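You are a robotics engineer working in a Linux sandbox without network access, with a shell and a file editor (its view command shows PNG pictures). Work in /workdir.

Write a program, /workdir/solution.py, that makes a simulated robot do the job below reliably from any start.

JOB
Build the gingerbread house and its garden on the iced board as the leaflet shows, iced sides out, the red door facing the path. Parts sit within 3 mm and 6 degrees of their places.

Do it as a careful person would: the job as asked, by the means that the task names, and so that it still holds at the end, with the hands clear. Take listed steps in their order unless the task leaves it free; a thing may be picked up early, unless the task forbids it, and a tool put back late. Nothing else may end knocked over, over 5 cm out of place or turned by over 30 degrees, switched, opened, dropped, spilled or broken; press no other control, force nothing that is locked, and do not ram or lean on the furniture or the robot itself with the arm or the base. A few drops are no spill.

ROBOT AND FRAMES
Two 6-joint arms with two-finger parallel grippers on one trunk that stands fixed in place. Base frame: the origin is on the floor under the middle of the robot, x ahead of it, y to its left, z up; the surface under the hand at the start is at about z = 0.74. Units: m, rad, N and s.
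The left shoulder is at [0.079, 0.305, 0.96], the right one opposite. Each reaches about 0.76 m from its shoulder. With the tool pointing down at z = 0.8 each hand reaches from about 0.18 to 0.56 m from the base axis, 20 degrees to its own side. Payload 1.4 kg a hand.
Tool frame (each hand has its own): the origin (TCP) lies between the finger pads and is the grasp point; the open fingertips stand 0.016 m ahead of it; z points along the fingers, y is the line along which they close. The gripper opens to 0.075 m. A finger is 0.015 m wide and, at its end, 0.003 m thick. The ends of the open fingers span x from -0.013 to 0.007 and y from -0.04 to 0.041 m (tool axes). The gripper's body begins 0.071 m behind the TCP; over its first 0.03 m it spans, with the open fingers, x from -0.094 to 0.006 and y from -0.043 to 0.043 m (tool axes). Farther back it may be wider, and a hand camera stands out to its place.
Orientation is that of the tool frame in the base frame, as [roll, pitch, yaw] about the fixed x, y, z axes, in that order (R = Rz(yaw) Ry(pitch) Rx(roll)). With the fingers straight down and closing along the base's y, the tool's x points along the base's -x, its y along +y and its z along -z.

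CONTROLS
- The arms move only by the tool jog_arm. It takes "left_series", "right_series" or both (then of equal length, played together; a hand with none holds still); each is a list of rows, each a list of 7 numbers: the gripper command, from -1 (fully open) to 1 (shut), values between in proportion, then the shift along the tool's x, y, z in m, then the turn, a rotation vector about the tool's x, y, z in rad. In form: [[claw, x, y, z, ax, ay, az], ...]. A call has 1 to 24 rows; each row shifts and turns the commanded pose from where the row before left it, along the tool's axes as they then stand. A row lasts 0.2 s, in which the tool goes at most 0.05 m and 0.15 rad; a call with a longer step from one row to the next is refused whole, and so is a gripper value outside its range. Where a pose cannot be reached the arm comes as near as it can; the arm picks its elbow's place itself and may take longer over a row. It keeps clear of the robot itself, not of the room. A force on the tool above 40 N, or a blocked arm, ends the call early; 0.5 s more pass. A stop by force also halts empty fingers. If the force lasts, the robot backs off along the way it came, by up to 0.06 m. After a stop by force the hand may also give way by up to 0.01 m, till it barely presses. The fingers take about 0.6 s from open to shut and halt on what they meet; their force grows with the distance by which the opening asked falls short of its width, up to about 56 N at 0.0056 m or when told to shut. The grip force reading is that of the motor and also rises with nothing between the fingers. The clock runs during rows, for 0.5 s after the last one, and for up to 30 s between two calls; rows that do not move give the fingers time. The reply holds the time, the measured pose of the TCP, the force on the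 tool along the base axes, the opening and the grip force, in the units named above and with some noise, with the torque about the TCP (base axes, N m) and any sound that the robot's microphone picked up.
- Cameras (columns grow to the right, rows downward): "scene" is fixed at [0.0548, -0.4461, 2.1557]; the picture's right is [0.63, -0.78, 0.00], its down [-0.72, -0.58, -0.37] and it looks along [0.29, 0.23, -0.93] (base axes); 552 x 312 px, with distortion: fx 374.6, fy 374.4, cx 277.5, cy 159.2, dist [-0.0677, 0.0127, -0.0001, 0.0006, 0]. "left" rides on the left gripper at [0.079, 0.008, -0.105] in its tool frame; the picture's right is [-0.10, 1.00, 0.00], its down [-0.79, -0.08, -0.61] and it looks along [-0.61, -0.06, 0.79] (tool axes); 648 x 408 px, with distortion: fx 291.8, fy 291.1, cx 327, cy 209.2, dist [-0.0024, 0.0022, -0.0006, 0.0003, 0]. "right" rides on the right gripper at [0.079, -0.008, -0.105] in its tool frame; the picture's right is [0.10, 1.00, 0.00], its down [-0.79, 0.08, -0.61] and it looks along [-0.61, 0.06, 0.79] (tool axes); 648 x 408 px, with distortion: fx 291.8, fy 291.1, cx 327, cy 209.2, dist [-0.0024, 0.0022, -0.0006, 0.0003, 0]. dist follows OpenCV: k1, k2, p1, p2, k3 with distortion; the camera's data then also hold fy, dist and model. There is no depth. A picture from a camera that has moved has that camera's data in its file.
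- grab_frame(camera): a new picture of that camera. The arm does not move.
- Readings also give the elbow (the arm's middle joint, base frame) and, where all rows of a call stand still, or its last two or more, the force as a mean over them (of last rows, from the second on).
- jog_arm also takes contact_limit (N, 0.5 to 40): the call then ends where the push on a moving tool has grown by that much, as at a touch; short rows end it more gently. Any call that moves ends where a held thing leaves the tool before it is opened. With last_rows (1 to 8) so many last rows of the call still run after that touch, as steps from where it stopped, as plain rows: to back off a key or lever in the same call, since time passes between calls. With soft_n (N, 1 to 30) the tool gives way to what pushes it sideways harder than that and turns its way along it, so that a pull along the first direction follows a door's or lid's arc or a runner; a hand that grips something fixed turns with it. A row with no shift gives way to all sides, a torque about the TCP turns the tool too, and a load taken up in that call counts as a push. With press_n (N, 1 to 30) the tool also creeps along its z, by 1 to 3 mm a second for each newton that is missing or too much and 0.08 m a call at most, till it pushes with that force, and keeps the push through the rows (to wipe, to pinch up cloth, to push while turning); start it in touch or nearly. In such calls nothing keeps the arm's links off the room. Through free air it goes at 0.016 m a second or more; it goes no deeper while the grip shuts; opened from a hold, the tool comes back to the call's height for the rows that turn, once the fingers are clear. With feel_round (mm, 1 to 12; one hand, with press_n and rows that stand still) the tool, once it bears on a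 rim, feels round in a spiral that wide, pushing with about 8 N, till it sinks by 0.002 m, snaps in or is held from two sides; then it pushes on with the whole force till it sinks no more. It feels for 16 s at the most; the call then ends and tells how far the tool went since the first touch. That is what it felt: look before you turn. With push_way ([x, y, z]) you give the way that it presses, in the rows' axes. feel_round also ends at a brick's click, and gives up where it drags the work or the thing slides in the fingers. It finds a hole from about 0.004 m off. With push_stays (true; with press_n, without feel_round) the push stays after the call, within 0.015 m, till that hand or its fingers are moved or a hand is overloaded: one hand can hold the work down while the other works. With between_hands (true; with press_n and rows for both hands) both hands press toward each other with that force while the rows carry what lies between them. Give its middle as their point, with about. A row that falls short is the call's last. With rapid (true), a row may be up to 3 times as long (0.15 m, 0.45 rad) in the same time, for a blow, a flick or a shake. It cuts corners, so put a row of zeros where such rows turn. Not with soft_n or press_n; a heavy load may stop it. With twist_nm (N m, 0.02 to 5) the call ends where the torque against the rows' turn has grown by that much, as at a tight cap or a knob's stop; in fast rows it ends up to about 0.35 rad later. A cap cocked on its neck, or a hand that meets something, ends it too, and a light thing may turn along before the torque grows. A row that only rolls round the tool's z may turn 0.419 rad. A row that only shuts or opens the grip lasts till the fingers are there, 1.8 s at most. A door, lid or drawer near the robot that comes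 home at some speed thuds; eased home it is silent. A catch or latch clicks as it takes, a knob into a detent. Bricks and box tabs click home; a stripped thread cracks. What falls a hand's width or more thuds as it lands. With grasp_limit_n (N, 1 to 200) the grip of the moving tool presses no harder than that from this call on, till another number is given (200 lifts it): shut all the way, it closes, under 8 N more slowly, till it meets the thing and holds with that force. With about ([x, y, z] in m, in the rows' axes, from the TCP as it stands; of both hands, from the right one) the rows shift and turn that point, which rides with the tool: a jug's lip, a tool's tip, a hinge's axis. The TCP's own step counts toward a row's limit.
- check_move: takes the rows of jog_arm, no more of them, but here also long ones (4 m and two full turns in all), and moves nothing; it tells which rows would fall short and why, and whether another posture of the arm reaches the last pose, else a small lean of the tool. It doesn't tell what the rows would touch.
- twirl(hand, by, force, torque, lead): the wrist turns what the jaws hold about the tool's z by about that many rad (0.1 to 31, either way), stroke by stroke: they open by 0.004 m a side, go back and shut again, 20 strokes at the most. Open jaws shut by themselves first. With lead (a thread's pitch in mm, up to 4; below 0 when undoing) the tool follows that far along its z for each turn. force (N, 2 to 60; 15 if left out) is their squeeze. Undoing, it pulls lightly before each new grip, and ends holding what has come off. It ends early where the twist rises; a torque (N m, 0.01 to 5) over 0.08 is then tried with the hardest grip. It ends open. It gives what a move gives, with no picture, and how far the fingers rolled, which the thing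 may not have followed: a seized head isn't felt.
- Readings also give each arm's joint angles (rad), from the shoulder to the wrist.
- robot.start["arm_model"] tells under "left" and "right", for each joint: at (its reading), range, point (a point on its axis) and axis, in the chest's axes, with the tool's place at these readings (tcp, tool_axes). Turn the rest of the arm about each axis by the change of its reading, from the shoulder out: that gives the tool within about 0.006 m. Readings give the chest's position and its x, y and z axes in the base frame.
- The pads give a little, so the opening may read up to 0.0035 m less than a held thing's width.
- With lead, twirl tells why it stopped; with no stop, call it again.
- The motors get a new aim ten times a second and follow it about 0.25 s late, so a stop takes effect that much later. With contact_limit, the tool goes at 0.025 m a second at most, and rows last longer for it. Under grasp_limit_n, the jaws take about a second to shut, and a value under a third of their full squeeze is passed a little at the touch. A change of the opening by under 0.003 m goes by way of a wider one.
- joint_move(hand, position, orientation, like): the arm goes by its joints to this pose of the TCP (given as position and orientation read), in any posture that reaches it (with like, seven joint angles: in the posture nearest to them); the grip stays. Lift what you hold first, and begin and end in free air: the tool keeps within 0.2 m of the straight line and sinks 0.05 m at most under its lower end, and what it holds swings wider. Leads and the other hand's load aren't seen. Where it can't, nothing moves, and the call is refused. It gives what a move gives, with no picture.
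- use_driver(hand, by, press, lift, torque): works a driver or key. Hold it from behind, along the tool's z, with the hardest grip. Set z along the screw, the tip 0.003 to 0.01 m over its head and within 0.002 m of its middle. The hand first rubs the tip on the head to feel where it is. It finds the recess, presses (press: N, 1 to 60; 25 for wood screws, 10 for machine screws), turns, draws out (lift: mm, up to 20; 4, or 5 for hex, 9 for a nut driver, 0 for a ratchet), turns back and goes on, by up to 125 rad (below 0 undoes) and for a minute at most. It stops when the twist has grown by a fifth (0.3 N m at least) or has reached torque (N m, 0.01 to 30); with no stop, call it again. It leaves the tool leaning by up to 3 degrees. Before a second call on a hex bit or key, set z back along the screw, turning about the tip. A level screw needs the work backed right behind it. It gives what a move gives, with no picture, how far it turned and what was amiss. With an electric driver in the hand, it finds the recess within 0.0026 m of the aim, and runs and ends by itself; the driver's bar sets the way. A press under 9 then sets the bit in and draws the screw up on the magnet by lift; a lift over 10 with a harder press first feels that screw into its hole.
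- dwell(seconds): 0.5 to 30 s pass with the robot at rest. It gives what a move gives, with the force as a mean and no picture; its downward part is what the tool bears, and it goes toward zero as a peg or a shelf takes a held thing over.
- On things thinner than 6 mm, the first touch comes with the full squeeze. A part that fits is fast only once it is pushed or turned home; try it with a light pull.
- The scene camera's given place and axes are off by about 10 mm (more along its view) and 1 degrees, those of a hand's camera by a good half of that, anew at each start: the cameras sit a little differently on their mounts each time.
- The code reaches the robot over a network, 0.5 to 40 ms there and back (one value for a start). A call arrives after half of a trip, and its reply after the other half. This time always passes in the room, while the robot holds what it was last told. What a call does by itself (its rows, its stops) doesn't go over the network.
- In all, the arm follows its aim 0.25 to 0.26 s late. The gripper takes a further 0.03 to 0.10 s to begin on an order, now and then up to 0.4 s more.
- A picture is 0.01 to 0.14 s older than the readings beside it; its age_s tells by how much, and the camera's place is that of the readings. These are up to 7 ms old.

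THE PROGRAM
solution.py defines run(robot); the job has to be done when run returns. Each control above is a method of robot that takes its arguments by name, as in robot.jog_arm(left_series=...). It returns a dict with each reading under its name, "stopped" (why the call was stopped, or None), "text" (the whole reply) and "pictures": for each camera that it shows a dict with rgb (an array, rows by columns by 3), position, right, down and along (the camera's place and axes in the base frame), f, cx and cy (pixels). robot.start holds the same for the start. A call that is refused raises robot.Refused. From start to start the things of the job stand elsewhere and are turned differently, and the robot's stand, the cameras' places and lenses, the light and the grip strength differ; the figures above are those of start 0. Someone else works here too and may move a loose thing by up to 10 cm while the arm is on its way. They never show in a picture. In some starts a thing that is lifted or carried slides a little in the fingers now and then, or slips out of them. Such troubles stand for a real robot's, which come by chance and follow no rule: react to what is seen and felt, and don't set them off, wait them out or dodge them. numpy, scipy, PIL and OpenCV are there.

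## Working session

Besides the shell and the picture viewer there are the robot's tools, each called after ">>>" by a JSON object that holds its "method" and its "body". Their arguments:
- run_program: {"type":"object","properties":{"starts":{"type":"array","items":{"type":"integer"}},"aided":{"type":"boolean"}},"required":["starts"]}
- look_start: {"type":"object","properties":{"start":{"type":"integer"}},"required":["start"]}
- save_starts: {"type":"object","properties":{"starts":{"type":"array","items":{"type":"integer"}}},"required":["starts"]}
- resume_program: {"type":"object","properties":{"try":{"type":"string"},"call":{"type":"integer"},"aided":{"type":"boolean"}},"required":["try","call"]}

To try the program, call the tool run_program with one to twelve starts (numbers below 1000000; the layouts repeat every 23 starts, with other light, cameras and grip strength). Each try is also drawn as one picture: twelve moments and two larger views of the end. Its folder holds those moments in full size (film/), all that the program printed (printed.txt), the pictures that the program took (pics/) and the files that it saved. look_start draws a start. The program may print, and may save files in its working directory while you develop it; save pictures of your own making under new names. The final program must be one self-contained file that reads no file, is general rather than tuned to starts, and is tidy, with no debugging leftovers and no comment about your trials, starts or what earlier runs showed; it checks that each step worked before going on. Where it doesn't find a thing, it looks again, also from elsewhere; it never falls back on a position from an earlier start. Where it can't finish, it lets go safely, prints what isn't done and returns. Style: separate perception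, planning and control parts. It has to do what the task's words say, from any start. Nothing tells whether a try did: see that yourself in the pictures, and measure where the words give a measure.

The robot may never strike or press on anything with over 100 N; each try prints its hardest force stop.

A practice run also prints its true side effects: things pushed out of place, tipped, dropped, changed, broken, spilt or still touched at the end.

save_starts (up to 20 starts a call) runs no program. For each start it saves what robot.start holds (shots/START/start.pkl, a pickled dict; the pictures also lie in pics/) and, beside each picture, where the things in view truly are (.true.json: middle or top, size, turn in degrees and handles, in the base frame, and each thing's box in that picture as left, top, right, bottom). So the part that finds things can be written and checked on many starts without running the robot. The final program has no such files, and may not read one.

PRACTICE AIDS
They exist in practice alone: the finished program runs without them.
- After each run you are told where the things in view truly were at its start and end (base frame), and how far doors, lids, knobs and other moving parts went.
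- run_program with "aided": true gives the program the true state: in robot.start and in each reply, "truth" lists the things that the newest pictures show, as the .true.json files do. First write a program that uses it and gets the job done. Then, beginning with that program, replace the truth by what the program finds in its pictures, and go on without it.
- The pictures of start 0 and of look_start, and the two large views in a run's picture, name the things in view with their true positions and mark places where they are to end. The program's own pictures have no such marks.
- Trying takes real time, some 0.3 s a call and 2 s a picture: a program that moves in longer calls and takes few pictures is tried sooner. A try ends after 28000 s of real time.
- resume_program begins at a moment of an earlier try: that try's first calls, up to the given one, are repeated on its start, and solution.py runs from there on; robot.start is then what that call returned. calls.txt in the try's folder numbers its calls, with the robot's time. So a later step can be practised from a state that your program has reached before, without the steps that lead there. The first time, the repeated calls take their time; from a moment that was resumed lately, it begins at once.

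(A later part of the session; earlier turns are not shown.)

```bash
cd /workdir; ls; ls src dev tmp; wc -l src/* dev/*; ls tries 2>/dev/null | tail -5
```

```text
dev
pics
runs
shots
solution.py
src
start0
tmp
dev:
D.json
base.py
bot.py
build.py
eng.py
ex1.py
ex2.py
ex3.py
ex4.py
fit.py
hooks.py
kit0.py
kit1.py
layouts.py
lib.py
pic.py
plot.py
replay.py
view.py
x1.py
x2.py
x3.py

src:
10_geometry.py
20_shape.py
30_kit.py
40_vision.py
50_arm.py
55_world.py
60_plan.py
62_paths.py
70_motion.py
80_task.py

tmp:
I.npy
a.png
all.txt
b.png
bb.py
c.png
fix.pkl
found.pkl
found_all.pkl
g1.py
g2.py
k1.py
k2.py
k3.py
k4.py
k5.py
k6.py
k7.py
k8.py
lp.pkl
mont.py
rp.pkl
t.py
t10.py
t2.py
t3.py
t4.py
t5.py
t6.py
t7.py
t8.py
t9.py
thin.txt
   146 src/10_geometry.py
   194 src/20_shape.py
   270 src/30_kit.py
   464 src/40_vision.py
   194 src/50_arm.py
    96 src/55_world.py
   231 src/60_plan.py
    98 src/62_paths.py
   101 src/70_motion.py
   215 src/80_task.py
     0 dev/D.json
    89 dev/base.py
    30 dev/bot.py
    13 dev/build.py
    83 dev/eng.py
    25 dev/ex1.py
    52 dev/ex2.py
    70 dev/ex3.py
    14 dev/ex4.py
     9 dev/fit.py
    92 dev/hooks.py
    33 dev/kit0.py
    99 dev/kit1.py
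    14 dev/layouts.py
    22 dev/lib.py
    22 dev/pic.py
    19 dev/plot.py
    46 dev/replay.py
    12 dev/view.py
     7 dev/x1.py
    24 dev/x2.py
    24 dev/x3.py
  2808 total
```

```bash
cd /workdir; cat src/10_geometry.py src/20_shape.py src/30_kit.py
```

```text
import contextlib
import copy
import heapq
import itertools

import cv2
import numpy as np
from scipy.spatial.transform import Rotation

# ============================================================================
# Geometry
# ============================================================================

MM = 1e-3
DEG = np.pi / 180
TABLE_Z = 0.74


def rot(vector):
    """Rotation matrix of a rotation vector."""
    return cv2.Rodrigues(np.asarray(vector, float))[0]


def rot_vector(matrix):
    return Rotation.from_matrix(matrix).as_rotvec()


def frame(position=(0, 0, 0), rotation=None):
    pose = np.eye(4)
    pose[:3, 3] = position
    if rotation is not None:
        pose[:3, :3] = rotation
    return pose


def shift(x=0.0, y=0.0, z=0.0):
    return frame((x, y, z))


def turn(x=0.0, y=0.0, z=0.0):
    return frame(rotation=rot((x, y, z)))


def shifts(vectors):
    """A stack of poses that only shift."""
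    poses = np.tile(np.eye(4), np.shape(vectors)[:-1] + (1, 1))
    poses[..., :3, 3] = vectors
    return poses


def turns(axis, angles):
    """A stack of poses that only turn, about axis 0, 1 or 2."""
    poses = np.tile(np.eye(4), np.shape(angles) + (1, 1))
    i, j = (axis + 1) % 3, (axis + 2) % 3
    poses[..., i, i] = poses[..., j, j] = np.cos(angles)
    poses[..., j, i] = np.sin(angles)
    poses[..., i, j] = -poses[..., j, i]
    return poses


def inverse(pose):
    return np.linalg.inv(pose)


def apply(pose, points):
    return np.asarray(points) @ pose[:3, :3].T + pose[:3, 3]


def nudge(step):
    """Pose of a six-vector: shift, then rotation vector."""
    return frame(step[:3], rot(step[3:]))


def offset(a, b):
    """Six-vector that leads from pose a to pose b, in the axes of a."""
    step = inverse(a) @ b
    return np.r_[step[:3, 3], rot_vector(step[:3, :3])]


def between(a, b, count):
    """Poses in even steps from a to b, without a itself."""
    step = offset(a, b)
    return np.array([a @ nudge(step * k / count) for k in range(1, count + 1)])


def orthonormal(matrix):
    u, _, vt = np.linalg.svd(matrix)
    return u @ vt


def heading(pose):
    return np.arctan2(pose[1, 0], pose[0, 0])


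def norm(vector):
    return float(np.linalg.norm(vector))



class Boxes:
    """Oriented boxes; leading axes of the poses stand for alternatives."""

    def __init__(self, poses, halves):
        self.poses, self.halves = poses, halves

    def at(self, poses):
        return Boxes(np.asarray(poses)[..., None, :, :] @ self.poses, self.halves)

    @staticmethod
    def join(parts):
        return Boxes(np.concatenate([part.poses for part in parts], axis=-3),
                     np.concatenate([part.halves for part in parts]))

    def gap(self, fixed, horizon=0.04):
        """For each alternative, a lower bound on its distance from the fixed boxes."""
        poses = self.poses.reshape(-1, len(self.halves), 4, 4)
        into = inverse(fixed.poses)
        gaps = np.full(len(poses), horizon)
        for first in range(0, len(poses), 200):
            part = poses[first:first + 200]
            centres = (part[..., 3] @ into[:, :3].reshape(-1, 4).T).reshape(part.shape[:2] + (-1, 3))
            outside = np.maximum(np.abs(centres) - fixed.halves, 0)
            reach = (np.linalg.norm(self.halves, axis=1) + horizon)[:, None]
            case, own, other = np.nonzero(np.einsum("...i,...i", outside, outside) < reach ** 2)
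            np.minimum.at(gaps, first + case, separation(
                centres[case, own, other], into[other, :3, :3] @ part[case, own, :3, :3],
                self.halves[own], fixed.halves[other], horizon))
        return gaps.reshape(self.poses.shape[:-3])


def separation(centres, axes, halves, fixed_halves, horizon):
    """Widest gap along any separating axis, between boxes and boxes at the origin."""
    sizes = np.abs(axes)
    gaps = np.maximum(
        np.abs(centres) - fixed_halves - np.einsum("nij,nj->ni", sizes, halves),
        np.abs(np.einsum("nij,ni->nj", axes, centres)) - halves
        - np.einsum("nij,ni->nj", sizes, fixed_halves)).max(axis=1, initial=-1)
    near = gaps < horizon
    axes = axes[near]
    ways = np.cross(np.eye(3)[None, :, None], axes.transpose(0, 2, 1)[:, None]).reshape(-1, 9, 3)
    ways /= np.maximum(np.linalg.norm(ways, axis=2, keepdims=True), 1e-9)
    skew = (np.abs(ways @ centres[near, :, None]) - np.abs(ways) @ fixed_halves[near, :, None]
            - np.abs(ways @ axes) @ halves[near, :, None])
    skew[np.abs(ways).sum(axis=2) < 0.5] = -1
    gaps[near] = np.maximum(gaps[near], skew[..., 0].max(axis=1, initial=-1))
    return gaps

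# ============================================================================
# Shapes: faceted models, given in millimetres
# ============================================================================

PAINT = {  # colour under full light, RGB
    "dough": (165, 95, 52), "icing": (215, 202, 190), "red": (165, 38, 34),
    "green": (66, 112, 52), "yellow": (205, 155, 48), "blue": (85, 125, 170),
    "pane": (228, 175, 55), "snow": (232, 228, 224), "hole": (35, 25, 22),
    "button": (140, 100, 85), "slate": (62, 62, 68), "wood": (195, 150, 105),
    "metal": (72, 72, 72), "table": (120, 155, 136), "hidden": (90, 90, 90)}


def rectangle(x0, y0, x1, y1):
    return np.array([(x0, y0), (x1, y0), (x1, y1), (x0, y1)], float)


def arc(x, y, rx, ry=None, start=0, stop=360, count=10):
    closed = stop - start == 360
    angle = np.linspace(start, stop, count, endpoint=not closed) * DEG
    return np.c_[x + rx * np.cos(angle), y + (ry or rx) * np.sin(angle)]


def ribbon(line, width):
    """Outline of a stroke along a polyline."""
    line = np.asarray(line, float)
    steps = np.diff(line, axis=0)
    steps /= np.linalg.norm(steps, axis=1, keepdims=True)
    along = (np.r_[steps[:1], steps] + np.r_[steps, steps[-1:]]) / 2
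    along /= np.sum(along ** 2, axis=1, keepdims=True)
    side = along[:, ::-1] * (width / 2, -width / 2)
    return np.r_[line + side, (line - side)[::-1]]


def mirrored(half):
    """Full outline from its right half, listed from bottom to top."""
    half = np.asarray(half, float)
    return np.r_[half, (half[half[:, 0] > 0] * (-1, 1))[::-1]]


def anticlockwise(loop):
    loop = np.asarray(loop, float)
    ahead = np.roll(loop, -1, axis=0)
    area = np.sum(loop[:, 0] * ahead[:, 1] - loop[:, 1] * ahead[:, 0])
    return loop if area > 0 else loop[::-1]


def inset(loop, by):
    loop = anticlockwise(loop)
    return ribbon(np.r_[loop[-1:], loop, loop[:1]], 2 * by)[-2:len(loop) + 2:-1]


def cut(polygon, level, sign):
    """The part of a polygon whose last coordinate lies to one side of a level."""
    kept = []
    for a, b in zip(polygon, np.roll(polygon, -1, axis=0)):
        over_a, over_b = sign * (a[-1] - level), sign * (b[-1] - level)
        if over_a >= 0:
            kept.append(a)
        if over_a * over_b < 0:
            kept.append(a + (b - a) * over_a / (over_a - over_b))
    return np.array(kept)


class Shape:
    """Flat faces for drawing, and convex blocks for keeping clear."""

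    def __init__(self):
        self.faces = []
        self.blocks = []
        self.loops = []

    def face(self, loops, paint):
        """A face; its first loop runs anticlockwise seen from outside."""
        self.faces.append(([np.asarray(loop, float) * MM for loop in loops], paint))

    def loft(self, rings, paint, caps=True):
        """Skin over rings of points; paint may depend on ring and corner."""
        for level, (low, high) in enumerate(zip(rings, rings[1:])):
            for i in range(len(low)):
                j = (i + 1) % len(low)
                colour = paint(level, i) if callable(paint) else paint
                self.face([[low[i], low[j], high[j], high[i]]], colour)
        if caps:
            colour = paint(0, 0) if callable(paint) else paint
            self.face([rings[0][::-1]], colour)
            self.face([rings[-1]], colour)

    def box(self, low, high, paint, solid=True):
        outline = rectangle(low[0], low[1], high[0], high[1])
        self.loft([lying(outline, low[2]), lying(outline, high[2])], paint)
        if solid:
            self.block(low, high)

    def block(self, low, high, lean=0.0):
        """A box to keep clear of, leaning about the y axis."""
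        low, high = np.array(low) * MM, np.array(high) * MM
        self.blocks.append((turn(y=lean) @ frame((low + high) / 2), (high - low) / 2))

    def panel(self, outline, holes=()):
        """A biscuit that stands in the x-z plane; its iced side faces -y."""
        self.loops = loops = [anticlockwise(outline)] + [anticlockwise(h)[::-1] for h in holes]
        for loop in loops:
            self.loft([standing(loop, THICK / 2), standing(loop, -THICK / 2)], "dough", caps=False)
        self.face([standing(loop, -THICK / 2) for loop in loops], "dough")
        self.face([standing(loop, THICK / 2)[::-1] for loop in loops], "dough")

    def ice(self, outline, paint, height=0.4):
        """A flat patch of icing on a biscuit."""
        self.face([standing(anticlockwise(outline), -THICK / 2 - height)], paint)

    def pipe(self, line, width, height, paint="icing"):
        """A raised line of icing on a biscuit."""
        count = len(line)
        foot = standing(ribbon(line, width), -THICK / 2)
        crest = standing(ribbon(line, 0.55 * width), -THICK / 2 - height)
        rings = [(foot[-1 - i], crest[-1 - i], crest[i], foot[i]) for i in range(count)]
        for near, far in zip(rings, rings[1:]):
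            for i in range(3):
                self.face([[near[i], near[i + 1], far[i + 1], far[i]]], paint)

    def sweet(self, x, z, paint, radius, height):
        """A round sweet on a biscuit."""
        self.loft([standing(arc(x, z, r * radius, count=8), -THICK / 2 - h * height)
                   for r, h in ((1.03, 0), (0.9, 0.55), (0.5, 0.95))], paint)

    def candy(self, centres, sides, radius, phase):
        """A red and white twisted rod along a line in the x-z plane."""
        angle = np.linspace(0, 2 * np.pi, 13)
        steps = np.linalg.norm(np.diff(centres, axis=0), axis=1)
        grid = []
        for centre, side, run in zip(centres, sides, np.r_[0, np.cumsum(steps)]):
            ring = np.outer(np.cos(angle), side) + np.outer(np.sin(angle), (0, 1, 0))
            grid.append(np.c_[centre + 1.012 * radius * ring, (run + phase) / STRIPE - 2 * angle / np.pi])
        for low, high in zip(grid, grid[1:]):
            for i in range(12):
                quad = np.array([low[i], low[i + 1], high[i + 1], high[i]])
                for band in range(int(np.floor(quad[:, 3].min())), int(np.ceil(quad[:, 3].max()))):
                    strip = cut(cut(quad, band, 1), band + 1, -1)
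                    if len(strip) > 2:
                        self.face([strip[:, :3]], "red" if band % 2 else "icing")
        self.face([grid[0][:0:-1, :3]], "icing")
        self.face([grid[-1][1:, :3]], "icing")

    def finish(self):
        """Pack the faces into arrays."""
        starts, ends, owners, normals, centres = [], [], [], [], []
        for index, (loops, _) in enumerate(self.faces):
            for loop in loops:
                starts.append(loop)
                ends.append(np.roll(loop, -1, axis=0))
                owners.append(np.full(len(loop), index))
            normal = np.cross(loops[0], np.roll(loops[0], -1, axis=0)).sum(axis=0)
            normals.append(normal / (norm(normal) + 1e-15))
            centres.append(loops[0].mean(axis=0))
        self.starts, self.ends = np.concatenate(starts), np.concatenate(ends)
        self.owners = np.concatenate(owners)
        self.normals, self.centres = np.array(normals), np.array(centres)
        self.boxes = Boxes(*map(np.array, zip(*self.blocks)))
        self.paints = np.array([list(PAINT).index(paint) for _, paint in self.faces])
        return self


def lying(outline, z):
    return np.c_[outline, np.full(len(outline), float(z))]


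def standing(outline, y):
    return np.c_[outline[:, 0], np.full(len(outline), float(y)), outline[:, 1]]


class Body:
    """A thing in a tree of poses."""

    def __init__(self, name, shape=None, parent=None, local=None):
        self.name, self.shape, self.parent = name, shape, parent
        self.local = np.eye(4) if local is None else local

    @property
    def pose(self):
        return self.local if self.parent is None else self.parent.pose @ self.local

    def rides_on(self, other):
        return self is other or (self.parent is not None and self.parent.rides_on(other))

    def move(self, step):
        self.local = self.local @ nudge(step)

    def attach(self, parent):
        """Hang the body on another parent without moving it."""
        pose = self.pose
        self.parent = parent
        self.local = pose if parent is None else inverse(parent.pose) @ pose



# ============================================================================
# The kit: its pieces, their places in the racks and on the board
# ============================================================================
# A piece stands in its x-z plane with its iced side towards -y. The board's and
# the racks' frames lie in the middle of their tops, x to the right, y away.

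THICK = 6.7
STRIPE = 9.19
TENON = 11.3
APEX = 107.8
SWEET = (2.37, 2.2)
BOARD_Z, RACK_Z = 0.765, 0.758


def slab(shape, x0, z0, x1, z1, lean=0.0):
    shape.block((x0, -THICK / 2, z0), (x1, THICK / 2, z1), lean * DEG)


def gable_shape(door):
    def on_slope(run, rise):
        return (run + rise) * 0.5 ** 0.5, APEX + (rise - run) * 0.5 ** 0.5

    shape = Shape()
    shape.panel(mirrored([
        (25, -TENON), (25, 0), (57.8, 0), (57.8, APEX - 57.8), (47.1, APEX - 47.1), (47.1, 28.8),
        (37.5, 28.8), (37.5, APEX - 37.5), on_slope(37.15, 0), on_slope(37.15, 6), on_slope(35.9, 11.5),
        on_slope(25.3, 11.5), on_slope(24.05, 6), on_slope(24.05, 0), (0, APEX)]))
    shape.pipe([(-31.4, 69.3), (0, 100.5), (31.4, 69.3)], 1.6, 1.6)
    if door:
        doorway = np.r_[[(13, 3.5)], arc(0, 29.9, 13, None, 0, 180, 9), [(-13, 3.5)]]
        shape.ice(doorway, "red")
        shape.pipe(doorway, 2.1, 1.6)
        shape.pipe(arc(0, 68.35, 9.05, None, 0, 359.9, 13), 3.2, 1.9, "green")
        for k, paint in enumerate(("red", "green", "yellow", "red")):
            for side in (-1, 1):
                shape.sweet(side * 23.5, 10 + 11.9 * k, paint, *SWEET)
        shape.sweet(7.05, 19.3, "yellow", 2, 2.2)
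    else:
        shape.ice(arc(0, 48.05, 16.1, count=18), "pane")
        for line in (arc(0, 48.05, 16.1, None, 0, 359.9, 19),
                     [(-16.1, 48.05), (16.1, 48.05)], [(0, 31.95), (0, 64.15)]):
            shape.pipe(line, 2.1, 1.6)
        for k in range(-2, 3):
            shape.sweet(12.1 * k, 13.7, "icing", *SWEET)
    slab(shape, -57.8, 0, 57.8, 28.8)
    slab(shape, -37.5, 28.8, 37.5, APEX - 37.5)
    peak = APEX * 0.5 ** 0.5
    slab(shape, -peak, peak - 53, 53 - peak, peak, 45)
    slab(shape, 24 - peak, peak, 37.2 - peak, peak + 11.5, 45)
    slab(shape, peak - 37.2, peak, peak - 24, peak + 11.5, -45)
    slab(shape, -57.8, 28.8, -47.1, 60)
    slab(shape, 47.1, 28.8, 57.8, 60)
    slab(shape, -25, -TENON, 25, 0)
    return shape.finish()


def wall_shape():
    shape = Shape()
    shape.panel(mirrored([(35.6, 0), (35.6, 31.5), (44.9, 31.5), (44.9, 0), (55.9, 0), (55.9, 58)]))
    for x in (-16.15, 16.15):
        shape.ice(rectangle(x - 8.9, 18.2, x + 8.9, 37.8), "pane")
        for k in (-1, 0, 1):
            shape.pipe([(x + 8.9 * k, 17.5), (x + 8.9 * k, 38.5)], 2.1, 1.6)
            shape.pipe([(x - 9.6, 28 + 9.8 * k), (x + 9.6, 28 + 9.8 * k)], 2.1, 1.6)
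    slab(shape, -55.9, 0, 55.9, 58)
    return shape.finish()


def roof_shape():
    shape = Shape()
    shape.panel(rectangle(-62, 0, 62, 88), [rectangle(35.2 * k, 49.2, 45.3 * k, 65.6) for k in (-1, 1)])
    for z, paint, count in ((79.7, "green", 6), (62.55, "red", 3), (44.5, "yellow", 6),
                            (29.6, "green", 6), (15.2, "red", 6)):
        for x in 19.16 * (np.arange(count) - (count - 1) / 2):
            shape.pipe(arc(x, z, 9.85, 10.0, 180, 360, 7), 1.6, 1.6)
            shape.sweet(x, z - 2.2, paint, *SWEET)
    slab(shape, -62, 0, 62, 88)
    return shape.finish()


def tree_shape(crown, paint, sweets, sweet_paints):
    shape = Shape()
    height = crown[-1][1]
    shape.panel(mirrored([(8, -TENON), (8, 0)] + crown[:-1] + [(1.45, height)]))
    shape.ice(inset(mirrored(crown[:-1] + [(0, height + 2.4)]), 1.6), paint)
    for (x, z), sweet_paint in zip(sweets, itertools.cycle(sweet_paints)):
        shape.sweet(x, z, sweet_paint, *SWEET)
    for (wide, low), (_, high) in zip(crown[::2], crown[1::2]):
        slab(shape, -wide, low, wide, (low + high) / 2)
        slab(shape, -0.7 * wide, (low + high) / 2, 0.7 * wide, high)
    slab(shape, -8, -TENON, 8, 0)
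    return shape.finish()


def fence_shape():
    shape = Shape()
    shape.panel(mirrored([(18, -TENON), (18, 0), (30, 0), (30, 24.6), (22.5, 32.35),
                          (15, 24.6), (7.5, 32.35), (0, 24.6)]))
    for z in (8.7, 19.8):
        shape.pipe([(-27.2, z), (27.2, z)], 1.6, 1.6)
    for k in (-3, -1, 1, 3):
        shape.pipe([(7.55 * k, 3.7), (7.55 * k, 28.5)], 2.1, 1.6)
    slab(shape, -30, 0, 30, 32.4)
    slab(shape, -18, -TENON, 18, 0)
    return shape.finish()


def cane_shape():
    shape = Shape()
    angle = np.r_[0, np.linspace(0, np.pi, 9), np.pi]
    sides = np.c_[np.cos(angle), 0 * angle, -np.sin(angle)]
    hubs = np.c_[np.full(11, 10.06), np.zeros(11), np.r_[-12, np.full(9, 52.1), 50.2]]
    shape.candy(hubs - 10.06 * sides, sides, 3.85, 16.3)
    shape.block((-3.9, -3.9, -12), (3.9, 3.9, 50))
    shape.block((-3.9, -3.9, 50), (24, 3.9, 66))
    return shape.finish()


def stick_shape():
    shape = Shape()
    shape.candy(np.array([(-60, 0, 0), (60, 0, 0)]), [(0, 0, -1)] * 2, 5.4, 17.2)
    shape.block((-60, -5.4, -5.4), (60, 5.4, 5.4))
    return shape.finish()


def board_shape():
    shape = Shape()
    shape.box((-137, -122, -25), (137, 122, -13), "slate")
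    shape.loft([lying(rectangle(i - 125, i - 110, 125 - i, 110 - i), z)
                for i, z in ((0, -13), (0, -1.55), (1.55, 0))], "snow")
    shape.block((-125, -110, -13), (125, 110, 0))
    slots = [(0, -4.7, 25.8), (0, 75.8, 25.8)]
    for side in (-1, 1):
        slots += [(88.6 * side, -45, 8.5), (58.25 * side, -92.3, 18.6)]
        shape.face([lying(arc(34.25 * side, -54.05, 4.2, count=14), 0.05)], "hole")
    for x, y, half in slots:
        shape.face([lying(rectangle(x - half, y - 3.85, x + half, y + 3.85), 0.05)], "hole")
    for k in range(6):
        shape.face([lying(arc(3 * (-1) ** k, -21 - 15.57 * k, 5.8, count=14), 0.4)], "button")
    return shape.finish()


def rack_shape(half_length):
    shape = Shape()
    shape.box((-half_length, -75, -18), (half_length, 75, 0), "wood")
    return shape.finish()


def leaflet_shape():
    shape = Shape()
    shape.box((-200, -1, 0), (200, 1, 286), "snow", solid=False)
    shape.block((-210, -5, 0), (210, 40, 296))
    return shape.finish()


def at(x, y, z=0.0, yaw=0.0):
    return shift(x * MM, y * MM, z * MM) @ turn(z=yaw * DEG)


def roof_place(side):
    return at(0, 35.55, APEX, 90 * side) @ turn(x=-45 * DEG) @ at(0, -THICK / 2, -88)


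SHAPES = {
    "door gable": gable_shape(True), "window gable": gable_shape(False),
    "wall": wall_shape(), "roof": roof_shape(), "stick": stick_shape(),
    "cane": cane_shape(), "fence": fence_shape(),
    "tall tree": tree_shape(
        [(26.4, 0), (10.3, 29.1), (20.1, 29.1), (6, 54.1), (13.2, 54.1), (0, 78.4)], "green",
        [(0, 60.5), (5.8, 40.8), (-6.7, 36), (0, 23.5), (10.6, 11.6), (-11.9, 9.5)], ("yellow", "red")),
    "small tree": tree_shape(
        [(20.7, 0), (8.3, 21.4), (15.9, 21.4), (4.9, 40), (10.4, 40), (0, 57.8)], "icing",
        [(0, 45.3), (4.7, 30.9), (-5.4, 27.3), (0, 18.2), (8.5, 9.3), (-9.7, 7.5)], ("blue",))}

JOINTS = {kind: np.array(spots) * MM for kind, spots in {  # where a piece meets the others
    "door gable": [(-25, 0, -TENON), (25, 0, -TENON)], "window gable": [(-25, 0, -TENON), (25, 0, -TENON)],
    "wall": [(-40, 0, 15), (40, 0, 15)], "roof": [(-40, 0, 57), (40, 0, 57)],
    "stick": [(-50, 0, 0), (50, 0, 0)], "cane": [(0, 0, -12)], "fence": [(-18, 0, -TENON), (18, 0, -TENON)],
    "tall tree": [(-8, 0, -TENON), (8, 0, -TENON)], "small tree": [(-8, 0, -TENON), (8, 0, -TENON)]}.items()}

RACKS = {
    "panel rack": [
        ("door gable", at(-71.4, 54.2, 0.5)), ("window gable", at(71.4, 54.2, 0.5)),
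        ("roof", at(-71.4, 0, -11.5)), ("roof", at(71.4, 0, -11.5)),
        ("wall", at(-71.4, -54.2, -12)), ("wall", at(71.4, -54.2, -12))],
    "garden rack": [
        ("tall tree", at(-77.5, 2.3)), ("small tree", at(-3.5, 2.3)),
        ("fence", at(-79.8, -51.8, 0.5)), ("fence", at(-1.4, -51.8, 0.5)),
        ("cane", at(52.7, -52, -1.3) @ turn(y=0.05)), ("cane", at(62.7, 2, -1.3) @ turn(y=0.05)),
        ("stick", at(0, 52.4, 13.6))]}


class Place:
    """Where a piece goes on the board, and the straight way by which it gets there."""

    def __init__(self, name, kind, pose, way=(0, 0, 1), depth=TENON, mouth=None):
        self.name, self.kind, self.pose = name, kind, pose
        self.way = np.array(way) / norm(way)
        self.depth = depth * MM  # this far back along its way, the piece is clear of all
        self.mouth = (mouth or depth) * MM  # and from here on it is guided
        self.piece = None

    def poses(self):
        """All poses of the piece that look alike."""
        if self.kind != "stick":
            return self.pose[None]
        return np.array([self.pose @ turn(z=flip) @ turn(x=roll * DEG)
                         for flip in (0, np.pi) for roll in range(0, 360, 15)])


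def leaflet_steps():
    return [
        Place("back gable", "window gable", at(0, 75.8, 0, 180)),
        Place("front gable", "door gable", at(0, -4.7)),
        Place("left wall", "wall", at(-42.25, 35.55, 0, -90), depth=71, mouth=33),
        Place("right wall", "wall", at(42.25, 35.55, 0, 90), depth=71, mouth=33),
        Place("left roof", "roof", roof_place(-1), (-1, 0, 1)),
        Place("right roof", "roof", roof_place(1), (1, 0, 1)),
        Place("ridge", "stick", at(0, 35.55, 117, 90), depth=3),
        Place("left cane", "cane", at(-34.25, -54.05, 0, 180)),
        Place("right cane", "cane", at(34.25, -54.05)),
        Place("left tree", "tall tree", at(-88.6, -45)),
        Place("right tree", "small tree", at(88.6, -45)),
        Place("left fence", "fence", at(-58.25, -92.3)),
        Place("right fence", "fence", at(58.25, -92.3))]


def finger_shape(side):
    """A finger in the tool's axes; the inside of its tip lies at y = 0."""
    shape = Shape()
    z = np.array([-43.4, -31.4, -13.3, 16.0])
    front, back = np.full(4, 7.0), np.array([-68.2, -51.1, -35.5, -7.2])
    inner, outer = (16 - z) * 0.057, np.array([20.7, 15.9, 8.05, 2.45])
    a, b, c, d = (np.c_[x, side * y, z] for x, y in
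                  ((front, inner), (front, outer), (back, outer), (back, inner)))
    faces = [np.r_[b, a[::-1]], np.r_[a, d[::-1]], [a[-1], b[-1], c[-1], d[-1]]]
    faces += [[p[i], p[i + 1], q[i + 1], q[i]] for p, q in ((c, b), (d, c)) for i in range(3)]
    for face in faces:
        shape.face([np.array(face)[::side]], "metal")

    def span(x0, x1, y0, y1, z0, z1):
        return (x0, min(side * y0, side * y1), z0), (x1, max(side * y0, side * y1), z1)

    shape.box(*span(-94, 8, 1, 27, -69, -42.5), "hidden")
    shape.box(*span(-94, 8, -34, 28, -77, -68), "hidden", solid=False)
    shape.block(*span(-7, 7, 0, 5, 2, 16))
    shape.block(*span(-20, 7, 1, 8.5, -14, 2))
    shape.block(*span(-35, 7, 2, 14, -28, -14))
    shape.block(*span(-52, 7, 2, 20, -43, -28))
    shape.block(*span(-17, -3, 0.5, 8, -35, 6.5), 44 * DEG)
    shape.block(*span(-13, 3, 2, 20, -85, -35), 48 * DEG)
    return shape.finish()


def palm_shape():
    """The gripper's body, its motor and its camera."""
    shape = Shape()
    shape.box((-94, -48, -101), (7, 48, -75), "hidden")
    shape.box((-75, -31, -205), (-13, 31, -101), "hidden")
    shape.box((-13, -14, -135), (68, 14, -105), "hidden")
    shape.box((68, -22, -132), (100, 22, -98), "hidden")
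    return shape.finish()


def hidden_box(low, high):
    shape = Shape()
    shape.box(low, high, "hidden")
    return shape.finish()
```

```bash
cd /workdir; cat src/40_vision.py
```

```text
# ============================================================================
# Perception: draw the model, and move it until its edges meet the picture's
# ============================================================================

NEAR = 0.01
HIDDEN = list(PAINT).index("hidden")
TABLE = list(PAINT).index("table")
COLOURS = np.array(list(PAINT.values()), np.float32)


def spread(counts):
    """For runs of the given lengths: each item's run, and its place in it."""
    run = np.repeat(np.arange(len(counts)), counts)
    return run, np.arange(len(run)) - (np.cumsum(counts) - counts)[run]


def clip_near(starts, ends, owners):
    """Cut the faces' edges off at the camera's near plane."""
    keep = (starts[:, 2] > NEAR) | (ends[:, 2] > NEAR)
    starts, ends, owners = starts[keep], ends[keep], owners[keep]
    swap = (starts[:, 2] <= NEAR)[:, None]
    starts, ends = np.where(swap, ends, starts), np.where(swap, starts, ends)
    cut = np.flatnonzero(ends[:, 2] <= NEAR)
    if len(cut) == 0:
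        return starts, ends, owners
    a, b = starts[cut], ends[cut]
    ends[cut] = a + (b - a) * ((NEAR - a[:, 2]) / (b[:, 2] - a[:, 2]))[:, None]
    anchor = np.zeros((owners.max() + 1, 3))
    anchor[owners[cut]] = ends[cut]
    return np.r_[starts, ends[cut]], np.r_[ends, anchor[owners[cut]]], np.r_[owners, owners[cut]]


def rasterise(starts, ends, owners, planes, lens, size):
    """Index of the nearest face at each pixel; face 0 is the backdrop."""
    width, height = size
    starts, ends, owners = clip_near(starts, ends, owners)
    a, b = (p[:, :2] / p[:, 2:] * lens[:2] + lens[2:] for p in (starts, ends))
    top = np.clip(np.ceil(np.minimum(a[:, 1], b[:, 1])), 0, height).astype(int)
    bottom = np.clip(np.ceil(np.maximum(a[:, 1], b[:, 1])), 0, height).astype(int)
    edge, step = spread(bottom - top)
    row, a, b = top[edge] + step, a[edge], b[edge]
    cross = a[:, 0] + (row - a[:, 1]) / (b[:, 1] - a[:, 1]) * (b[:, 0] - a[:, 0])
    column = np.clip(np.ceil(cross), 0, width).astype(np.int64)
    order = np.sort((owners[edge].astype(np.int64) << 24) | (row << 12) | column)
    face, row, left = order[::2] >> 24, (order[::2] >> 12) & 4095, order[::2] & 4095
    length = (order[1::2] & 4095) - left
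    plane = planes[face]
    nearness = (plane[:, 0] * (left - lens[2]) / lens[0]
                + plane[:, 1] * (row - lens[3]) / lens[1] + plane[:, 2])
    first = ((np.clip(nearness, 0, 200) * 2 ** 30).astype(np.int64) << 16) | face
    slope = (np.clip(plane[:, 0] / lens[0], -200, 200) * 2 ** 30).astype(np.int64) << 16
    before = np.cumsum(length) - length
    count = np.arange(length.sum())
    keys = np.repeat(first - slope * before, length) + np.repeat(slope, length) * count
    buffer = np.zeros(width * height, np.int64)
    np.maximum.at(buffer, np.repeat(row * width + left - before, length) + count, keys)
    return (buffer & 65535).astype(np.int32).reshape(height, width)


def scaled_lens(lens, scale):
    return np.r_[lens[:2] * scale, (lens[2:] + 0.5) * scale - 0.5]


class Drawing:
    """The bodies as a camera would see them, drawn at twice the resolution."""

    def __init__(self, view, shrink):
        to_camera = inverse(view.camera.pose)
        self.lens = scaled_lens(view.lens, 1 / shrink)
        self.size = (view.size[0] // shrink, view.size[1] // shrink)
        up = to_camera[:3, 2]
        planes = [[up / (up @ apply(to_camera, (0, 0, TABLE_Z)))]]
        paints, bodies, rises = [[TABLE]], [[-1]], [[1.0]]
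        starts, ends, owners, total = [], [], [], 1
        for index, body in enumerate(view.bodies):
            shape, pose = body.shape, to_camera @ body.pose
            normals = shape.normals @ pose[:3, :3].T
            reach = np.sum(normals * apply(pose, shape.centres), axis=1)
            shown = (reach < -1e-5)[shape.owners]
            starts.append(apply(pose, shape.starts[shown]))
            ends.append(apply(pose, shape.ends[shown]))
            owners.append(shape.owners[shown] + total)
            planes.append(normals / np.minimum(reach, -1e-5)[:, None])
            paints.append(shape.paints)
            bodies.append(np.full(len(reach), index))
            rises.append(normals @ up)
            total += len(reach)
        self.planes, self.paints, self.bodies, self.rises = map(
            np.concatenate, (planes, paints, bodies, rises))
        self.faces = rasterise(
            *map(np.concatenate, (starts, ends, owners)), self.planes,
            scaled_lens(self.lens, 2), (2 * self.size[0], 2 * self.size[1]))

    def paint(self, photo, learn):
        """Colour the faces; with learn, as their insides look in the photo."""
        light = np.interp(self.rises, (-1, 0, 1), (0.35, 0.62, 1.0))
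        colours = COLOURS[self.paints] * light[:, None]
        if learn:
            faces = self.faces.astype(np.float32)
            kernel = np.ones((7, 7), np.uint8)
            inside = (cv2.erode(faces, kernel) == cv2.dilate(faces, kernel))[::2, ::2]
            face, seen = self.faces[::2, ::2][inside], photo[inside]
            area = np.bincount(face, minlength=len(colours))[:, None]
            sums = np.stack([np.bincount(face, seen[:, c], len(colours)) for c in range(3)], 1)
            weight = np.sqrt(area) * (self.paints != HIDDEN)[:, None]
            gain = (((sums / np.maximum(area, 1) * weight).sum(axis=0) + 1)
                    / ((colours * weight).sum(axis=0) + 1))
            colours = colours * np.clip(gain, 0.5, 1.6)
            trust = np.where(np.abs(sums - area * colours).max(axis=1, keepdims=True)
                             < 90 * area, 1.0, 0.0)
            colours = (sums * trust + 4 * colours) / (area * trust + 4)
        picture = colours.astype(np.float32)[self.faces]
        return cv2.resize(picture, self.size, interpolation=cv2.INTER_AREA)

    def nearest_face(self, pixels, normals):
        """The face in front at each edge pixel, and its point in the camera's axes."""
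        rays = np.c_[(pixels - self.lens[2:]) / self.lens[:2], np.ones(len(pixels))]
        best, face = np.full(len(pixels), 0.2), np.zeros(len(pixels), int)
        for side in (-1.0, 0.0, 1.0):
            fine = np.rint((pixels + side * normals) * 2 + 0.5).astype(int)
            here = self.faces[fine[:, 1], fine[:, 0]]
            nearness = np.sum(self.planes[here] * (rays + np.c_[
                side * normals / self.lens[:2], np.zeros(len(pixels))]), axis=1)
            closer = (nearness > best) & (here > 0)
            best, face = np.where(closer, nearness, best), np.where(closer, here, face)
        return face, rays / best[:, None]


class View:
    """A picture freed of distortion, with its camera and the bodies it may show."""

    def __init__(self, picture, camera, bodies):
        self.camera, self.bodies = camera, list(bodies)
        self.lens = np.array([picture["f"], picture.get("fy", picture["f"]),
                              picture["cx"], picture["cy"]], float)
        fx, fy, cx, cy = self.lens
        matrix = np.array([[fx, 0, cx], [0, fy, cy], [0, 0, 1]])
        rgb = np.asarray(picture["rgb"], np.float32)
        self.size = (rgb.shape[1], rgb.shape[0])
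        maps = cv2.initUndistortRectifyMap(
            matrix, np.asarray(picture.get("dist", np.zeros(5)), float), None, matrix,
            self.size, cv2.CV_32FC1)
        self.photo = cv2.remap(rgb, *maps, cv2.INTER_CUBIC, borderMode=cv2.BORDER_REPLICATE)

    def but(self, **changes):
        view = copy.copy(self)
        vars(view).update(changes)
        return view

    def shrunk(self, shrink):
        size = (self.size[0] // shrink, self.size[1] // shrink)
        return cv2.resize(self.photo[:size[1] * shrink, :size[0] * shrink], size,
                          interpolation=cv2.INTER_AREA)

    def project(self, points):
        seen = apply(inverse(self.camera.pose), points)
        return seen[..., :2] / np.maximum(seen[..., 2:], NEAR) * self.lens[:2] + self.lens[2:]


def edge_pixels(picture, allowed):
    """Ridge pixels of the colour gradient, thinned out, with their normals."""
    gx, gy = (cv2.Sobel(picture, cv2.CV_32F, dx, 1 - dx, scale=0.125) for dx in (1, 0))
    xx, xy, yy = (cv2.transform(g, np.ones((1, 3))) for g in (gx * gx, gx * gy, gy * gy))
    strength = np.sqrt(xx + yy)
    rows, columns = np.nonzero((strength > 7) & allowed)
    xx, xy, yy = (cv2.blur(g, (3, 3))[rows, columns] for g in (xx, xy, yy))
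    angle = 0.5 * np.arctan2(2 * xy, xx - yy)
    normals = np.c_[np.cos(angle), np.sin(angle)]
    dx, dy = np.rint(normals).astype(int).T
    here = strength[rows, columns]
    keep = ((here >= strength[rows + dy, columns + dx]) & (here > strength[rows - dy, columns - dx])
            & (np.hypot(xx - yy, 2 * xy) > 0.6 * (xx + yy)))
    rows, columns, normals = rows[keep], columns[keep], normals[keep]
    pick = np.unique((rows // 3) * 1000 + columns // 3, return_index=True)[1]
    return np.c_[columns[pick], rows[pick]].astype(float), normals[pick]


def slopes(picture, pixels, normals, reach):
    """Colour gradient along each normal, in steps of half a pixel."""
    along = np.arange(-2 * reach - 1, 2 * reach + 2) / 2
    total = 0
    for side in (-0.8, 0.8):
        base = pixels + side * normals[:, ::-1] * (1, -1)
        grid = (base[:, None] + along[None, :, None] * normals[:, None]).astype(np.float32)
        total = total + cv2.remap(picture, grid, None, cv2.INTER_LINEAR,
                                  borderMode=cv2.BORDER_REPLICATE)
    return (total[:, 2:] - total[:, :-2]) / 2


class Edges:
    """Model edges in one view, each with its likeness to the photo along its normal."""

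    WINDOW = 3

    def __init__(self, view, wanted, shrink, reach=0, learn=False):
        drawing, photo = Drawing(view, shrink), view.shrunk(shrink) if reach else None
        model = cv2.GaussianBlur(drawing.paint(photo, learn), (0, 0), 0.9)
        is_wanted = np.array([body in wanted for body in view.bodies] + [False])
        coarse = drawing.faces[::2, ::2]
        allowed = cv2.dilate(is_wanted[drawing.bodies][coarse].astype(np.uint8), np.ones((3, 3))) > 0
        allowed &= cv2.dilate((drawing.paints == HIDDEN)[coarse].astype(np.uint8), np.ones((7, 7))) == 0
        allowed[:4], allowed[-4:], allowed[:, :4], allowed[:, -4:] = False, False, False, False
        pixels, normals = edge_pixels(model, allowed)
        face, points = drawing.nearest_face(pixels, normals)
        keep = is_wanted[drawing.bodies[face]]
        self.view, self.shrink, self.reach, self.lens = view, shrink, reach, drawing.lens
        self.pixels, self.normals, self.points = pixels[keep], normals[keep], points[keep]
        self.bodies = drawing.bodies[face[keep]]
        self.likeness = np.zeros((0, 4 * reach + 1))
        if len(self.pixels) and reach:
            self.likeness = self.compare(model, cv2.GaussianBlur(photo, (0, 0), 0.6))

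    def compare(self, model, photo):
        pattern = slopes(model, self.pixels, self.normals, self.WINDOW)
        seen = slopes(photo, self.pixels, self.normals, self.WINDOW + self.reach)
        taper = np.hanning(pattern.shape[1] + 4)[2:-2].astype(np.float32)
        windows = np.lib.stride_tricks.sliding_window_view
        product = np.einsum("nsck,nkc->ns", windows(seen, len(taper), axis=1),
                            pattern * taper[:, None])
        own = (np.sum(pattern ** 2, axis=2) @ taper)[:, None]
        other = windows(np.sum(seen ** 2, axis=2), len(taper), axis=1) @ taper
        return product / np.sqrt(own * (other + 0.06 * own + 20) + 1e-6)

    def pull(self, pose):
        """Shift of each edge along its normal, if it were nudged along with this frame."""
        x, y, z = self.points.T
        nx, ny = (self.normals * self.lens[:2]).T
        to_frame = inverse(pose) @ self.view.camera.pose
        force = np.c_[nx / z, ny / z, -(nx * x + ny * y) / z ** 2] @ to_frame[:3, :3].T
        return np.c_[force, np.cross(apply(to_frame, self.points), force)]

    def jacobian(self, free):
        """Shift of each edge along its normal for a nudge of each free body."""
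        columns = []
        for body in free:
            carried = np.array([other.rides_on(body) for other in self.view.bodies], float)
            sign = carried[self.bodies] - self.view.camera.rides_on(body)
            columns.append(self.pull(body.pose) * sign[:, None])
        return np.hstack(columns)

    def information(self, bodies, pose):
        """What the edges of these bodies tell about a nudge of them all."""
        rows = (self.pull(pose) * np.sqrt(self.worth())[:, None])[self.of(bodies)]
        return rows.T @ rows

    def of(self, bodies):
        return np.array([body in bodies for body in self.view.bodies])[self.bodies]

    def worth(self):
        """Each edge's weight; the many edges of one body share their errors."""
        return 2.0 / (1 + np.bincount(self.bodies)[self.bodies] / 40)

    def found(self):
        middle = 2 * self.reach
        return self.likeness[:, middle - 2:middle + 3].max(axis=1) > 0.7


class Belief:
    """The joint uncertainty of all that is estimated; each thing holds its own mean."""

    def __init__(self):
        self.slots = {}
        self.covariance = np.zeros((0, 0))

    def rows(self, things):
        return np.concatenate([self.slots[thing] for thing in things])

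    def about(self, things):
        rows = self.rows(things)
        return self.covariance[np.ix_(rows, rows)]

    def doubt(self, thing, sigma):
        """Forget what was learnt of a thing and give it this uncertainty."""
        if thing not in self.slots:
            self.slots[thing] = len(self.covariance) + np.arange(len(sigma))
            self.covariance = np.pad(self.covariance, (0, len(sigma)))
        self.covariance[self.slots[thing]] = self.covariance[:, self.slots[thing]] = 0
        self.loosen(thing, sigma)

    def loosen(self, thing, sigma):
        rows = self.slots[thing]
        self.covariance[rows, rows] += np.square(sigma)

    def predict(self, thing, sources, gain, noise):
        """The thing's error becomes gain times its sources' errors, plus noise."""
        rows, origin = self.slots[thing], self.rows(sources)
        self.covariance[rows] = gain @ self.covariance[origin]
        self.covariance[:, rows] = self.covariance[:, origin] @ gain.T
        self.covariance[np.ix_(rows, rows)] += noise

    def update(self, things, step, covariance):
        """Some things were measured; all that is tied to them follows."""
        before = self.about(things)
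        gain = np.linalg.solve(before, self.covariance[self.rows(things)]).T
        after = self.covariance - gain @ (before - covariance) @ gain.T
        self.covariance = (after + after.T) / 2
        for thing, rows in self.slots.items():
            thing.move(gain[rows] @ step)


def best_guess(merit, jacobian, centre, covariance, reach):
    """Among draws from the prior, the nudge that puts most edges on their like."""
    rng = np.random.default_rng(0)
    root = np.linalg.cholesky(covariance)
    root = root @ np.linalg.svd(jacobian @ root, full_matrices=False)[2][:7].T
    soft = cv2.GaussianBlur(cv2.dilate(merit.astype(np.float32), np.ones((1, 3))), (9, 1), 1.6)
    soft = np.pad(soft - 0.7 * soft.mean(axis=1, keepdims=True), ((0, 0), (1, 1)))
    rows = np.arange(len(merit))[:, None]
    best = np.zeros(root.shape[1])
    for scale in (1.0, 1.0, 1.0, 0.5, 0.3, 0.15):
        draws = best + scale * rng.standard_normal((300, len(best)))
        draws[0] = best
        moves = (jacobian @ centre)[:, None] + (jacobian @ root) @ draws.T
        index = np.clip(np.rint(2 * (moves + reach)).astype(int) + 1, 0, soft.shape[1] - 1)
        best = draws[np.argmax(soft[rows, index].sum(axis=0) - 0.5 * np.sum(draws ** 2, axis=1))]
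    return centre + root @ best


def solve_step(edge_sets, free, centre, covariance, search):
    """One nudge of all free bodies; returns it with its covariance."""
    information = np.linalg.inv(covariance)
    jacobian = np.vstack([edges.jacobian(free) for edges in edge_sets])
    likeness = np.vstack([edges.likeness for edges in edge_sets])
    worth = np.concatenate([edges.worth() for edges in edge_sets])
    if len(likeness) < 5:
        return centre, covariance
    reach = edge_sets[0].reach
    merit = np.clip(likeness, 0, 1) ** 3
    step = best_guess(merit, jacobian, centre, covariance, reach) if search else 0 * centre
    before, here, after = likeness[:, :-2], likeness[:, 1:-1], likeness[:, 2:]
    peak = np.where((here > before) & (here >= after) & (here > 0.5), merit[:, 1:-1], 0)
    place = (np.arange(1, likeness.shape[1] - 1) - 2 * reach
             + 0.5 * (after - before) / np.maximum(2 * here - before - after, 1e-6)) / 2
    rows = np.arange(len(likeness))
    for width in (3.0, 2.2, 1.6, 1.2, 1.0, 0.8, 0.8):
        miss = place - (jacobian @ step)[:, None]
        weights = peak / (1 + (miss / width) ** 2) ** 2
        choice = weights.argmax(axis=1)
        weight = weights[rows, choice] * worth
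        hessian = information + (jacobian * weight[:, None]).T @ jacobian
        step = np.linalg.solve(hessian, information @ centre
                               + jacobian.T @ (weight * np.where(weight > 0, place[rows, choice], 0)))
    return step, np.linalg.inv(hessian)


def uncertain(belief, views, wanted):
    """The estimated bodies on which the wanted ones' places in the views depend."""
    ends = list(wanted) + [view.camera for view in views]
    return [thing for thing in belief.slots if any(end.rides_on(thing) for end in ends)]


# Stages of a fit: shrink factor, reach in pixels, search, learn the colours.
ROUGH = ((4, 12, True, False), (2, 6, False, False), (1, 4, False, True), (1, 3, False, True))
NORMAL = ((2, 8, True, False), (1, 4, False, True), (1, 3, False, True))
FINE = ((1, 6, True, True), (1, 3, False, True))


class Fit:
    """The poses at which the wanted bodies match all the views; accept() adopts them."""

    def __init__(self, belief, views, wanted, stages=NORMAL):
        self.belief, self.views = belief, views
        self.free = uncertain(belief, views, wanted)
        means = [body.local for body in self.free]
        for shrink, reach, search, learn in stages:
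            self.edges = [Edges(view, wanted, shrink, reach, learn) for view in views]
            centre = np.concatenate([offset(b.local, mean) for b, mean in zip(self.free, means)])
            step, self.covariance = solve_step(
                self.edges, self.free, centre, belief.about(self.free), search)
            for body, part in zip(self.free, step.reshape(-1, 6)):
                body.move(part)
        self.step = np.concatenate([offset(mean, b.local) for b, mean in zip(self.free, means)])
        for body, mean in zip(self.free, means):
            body.local = mean

    def accept(self):
        self.belief.update(self.free, self.step, self.covariance)

    def agreement(self, bodies):
        """Number of the bodies' edges in sight, and the share of them that was found."""
        found = np.concatenate([edges.found()[edges.of(bodies)] for edges in self.edges])
        return len(found), found.sum() / max(len(found), 1)


class Ground:
    """A view spread out over the table, for finding things that lie anywhere on it."""

    LOW, HIGH = np.array([0.1, -0.8]), np.array([0.95, 0.8])

    def __init__(self, view, cell):
        self.view, self.cell = view, cell
        grid = self.grid(self.LOW, self.HIGH)
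        pixels = view.project(grid).astype(np.float32)
        free = (Drawing(view, 1).faces[::2, ::2] == 0).astype(np.uint8)
        self.valid = cv2.remap(cv2.erode(free, np.ones((5, 5))), pixels, None,
                               cv2.INTER_NEAREST).astype(np.float32)
        colours = self.features(view.photo, pixels)
        greens = colours[(self.valid > 0) & (colours[..., 0] < -0.12)]
        table = np.median(greens, axis=0) if len(greens) else 0
        self.colours = (colours - table).astype(np.float32) * self.valid[..., None]

    def grid(self, low, high):
        x, y = np.meshgrid(*(np.arange(a, b, self.cell) for a, b in zip(low, high)))
        return np.stack([x, y, np.full(x.shape, TABLE_Z + 0.015)], axis=-1)

    @staticmethod
    def features(picture, pixels):
        flat = cv2.remap(picture, pixels, None, cv2.INTER_LINEAR, borderMode=cv2.BORDER_REPLICATE)
        red, green, blue = np.moveaxis(np.log(cv2.GaussianBlur(flat, (0, 0), 1.0).clip(0) + 25), -1, 0)
        return np.stack([red - green, blue - green, 0.2 * (red + green)], axis=-1)

    def likeness(self, body, members, radius):
        """For each cell, how like the body in its present turn the things there are."""
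        middle, eye = body.pose[:3, 3], self.view.camera.pose[:3, 3]
        along = (middle - eye) / norm(middle - eye)
        right = np.cross(along, (0.01, 0, 1))
        right /= norm(right)
        camera = Body("", local=frame(eye, np.c_[right, np.cross(along, right), along]))
        focus = 45 * norm(middle - eye) / radius
        view = self.view.but(camera=camera, bodies=members, size=(128, 128),
                             lens=np.array([focus, focus, 64, 64]))
        drawing = Drawing(view, 1)
        half = int(radius / self.cell)
        pixels = view.project(self.grid(middle[:2] - half * self.cell,
                                        middle[:2] + (half + 0.5) * self.cell)).astype(np.float32)
        pattern = self.features(drawing.paint(None, False), pixels)
        pattern -= self.features(np.tile(COLOURS[TABLE], (2, 2, 1)), pixels)
        shape = cv2.remap((drawing.faces[::2, ::2] > 0).astype(np.uint8), pixels, None, cv2.INTER_NEAREST)
        mask = cv2.dilate(shape, np.ones((9, 9))).astype(np.float32)

        def overlap(field, kernel):
            return cv2.filter2D(field, -1, kernel.astype(np.float32), borderType=cv2.BORDER_CONSTANT)

        own = np.sum(pattern ** 2, axis=2)
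        product = sum(overlap(self.colours[..., c], pattern[..., c]) for c in range(3))
        return 2 * product / (overlap(np.sum(self.colours ** 2, axis=2), mask)
                              + 0.8 * overlap(self.valid, own) + 0.2 * own.sum() + 1e-6)

    def peaks(self, body, members, radius, yaws, count, within=np.inf):
        """The likeliest poses of the body, turned by one of the yaws and shifted."""
        home, scores = body.local, []
        for yaw in yaws:
            body.local = frame(home[:3, 3], rot((0, 0, yaw)) @ home[:3, :3])
            scores.append(self.likeness(body, members, radius))
        body.local = home
        cells = self.grid(self.LOW, self.HIGH)[..., :2]
        best = np.where(np.linalg.norm(cells - home[:2, 3], axis=2) < within, np.max(scores, axis=0), 0)
        found = []
        for _ in range(count):
            cell = np.unravel_index(best.argmax(), best.shape)
            yaw = yaws[np.argmax([score[cell] for score in scores])]
            found.append((best[cell], frame(np.r_[cells[cell], home[2, 3]], rot((0, 0, yaw)) @ home[:3, :3])))
            best[np.linalg.norm(cells - cells[cell], axis=2) < 0.6 * radius] = 0
        return found

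    def candidates(self, body, members, radius, yaws):
        """Search all the table, then again near each find, from where it looks different."""
        home, found = body.local, []
        for _, pose in self.peaks(body, members, radius, yaws[::2], 3):
            body.local = frame(pose[:3, 3], home[:3, :3])
            found += self.peaks(body, members, radius, yaws, 1, 0.6 * radius)
        body.local = home
        return sorted(found, key=lambda find: -find[0])
```

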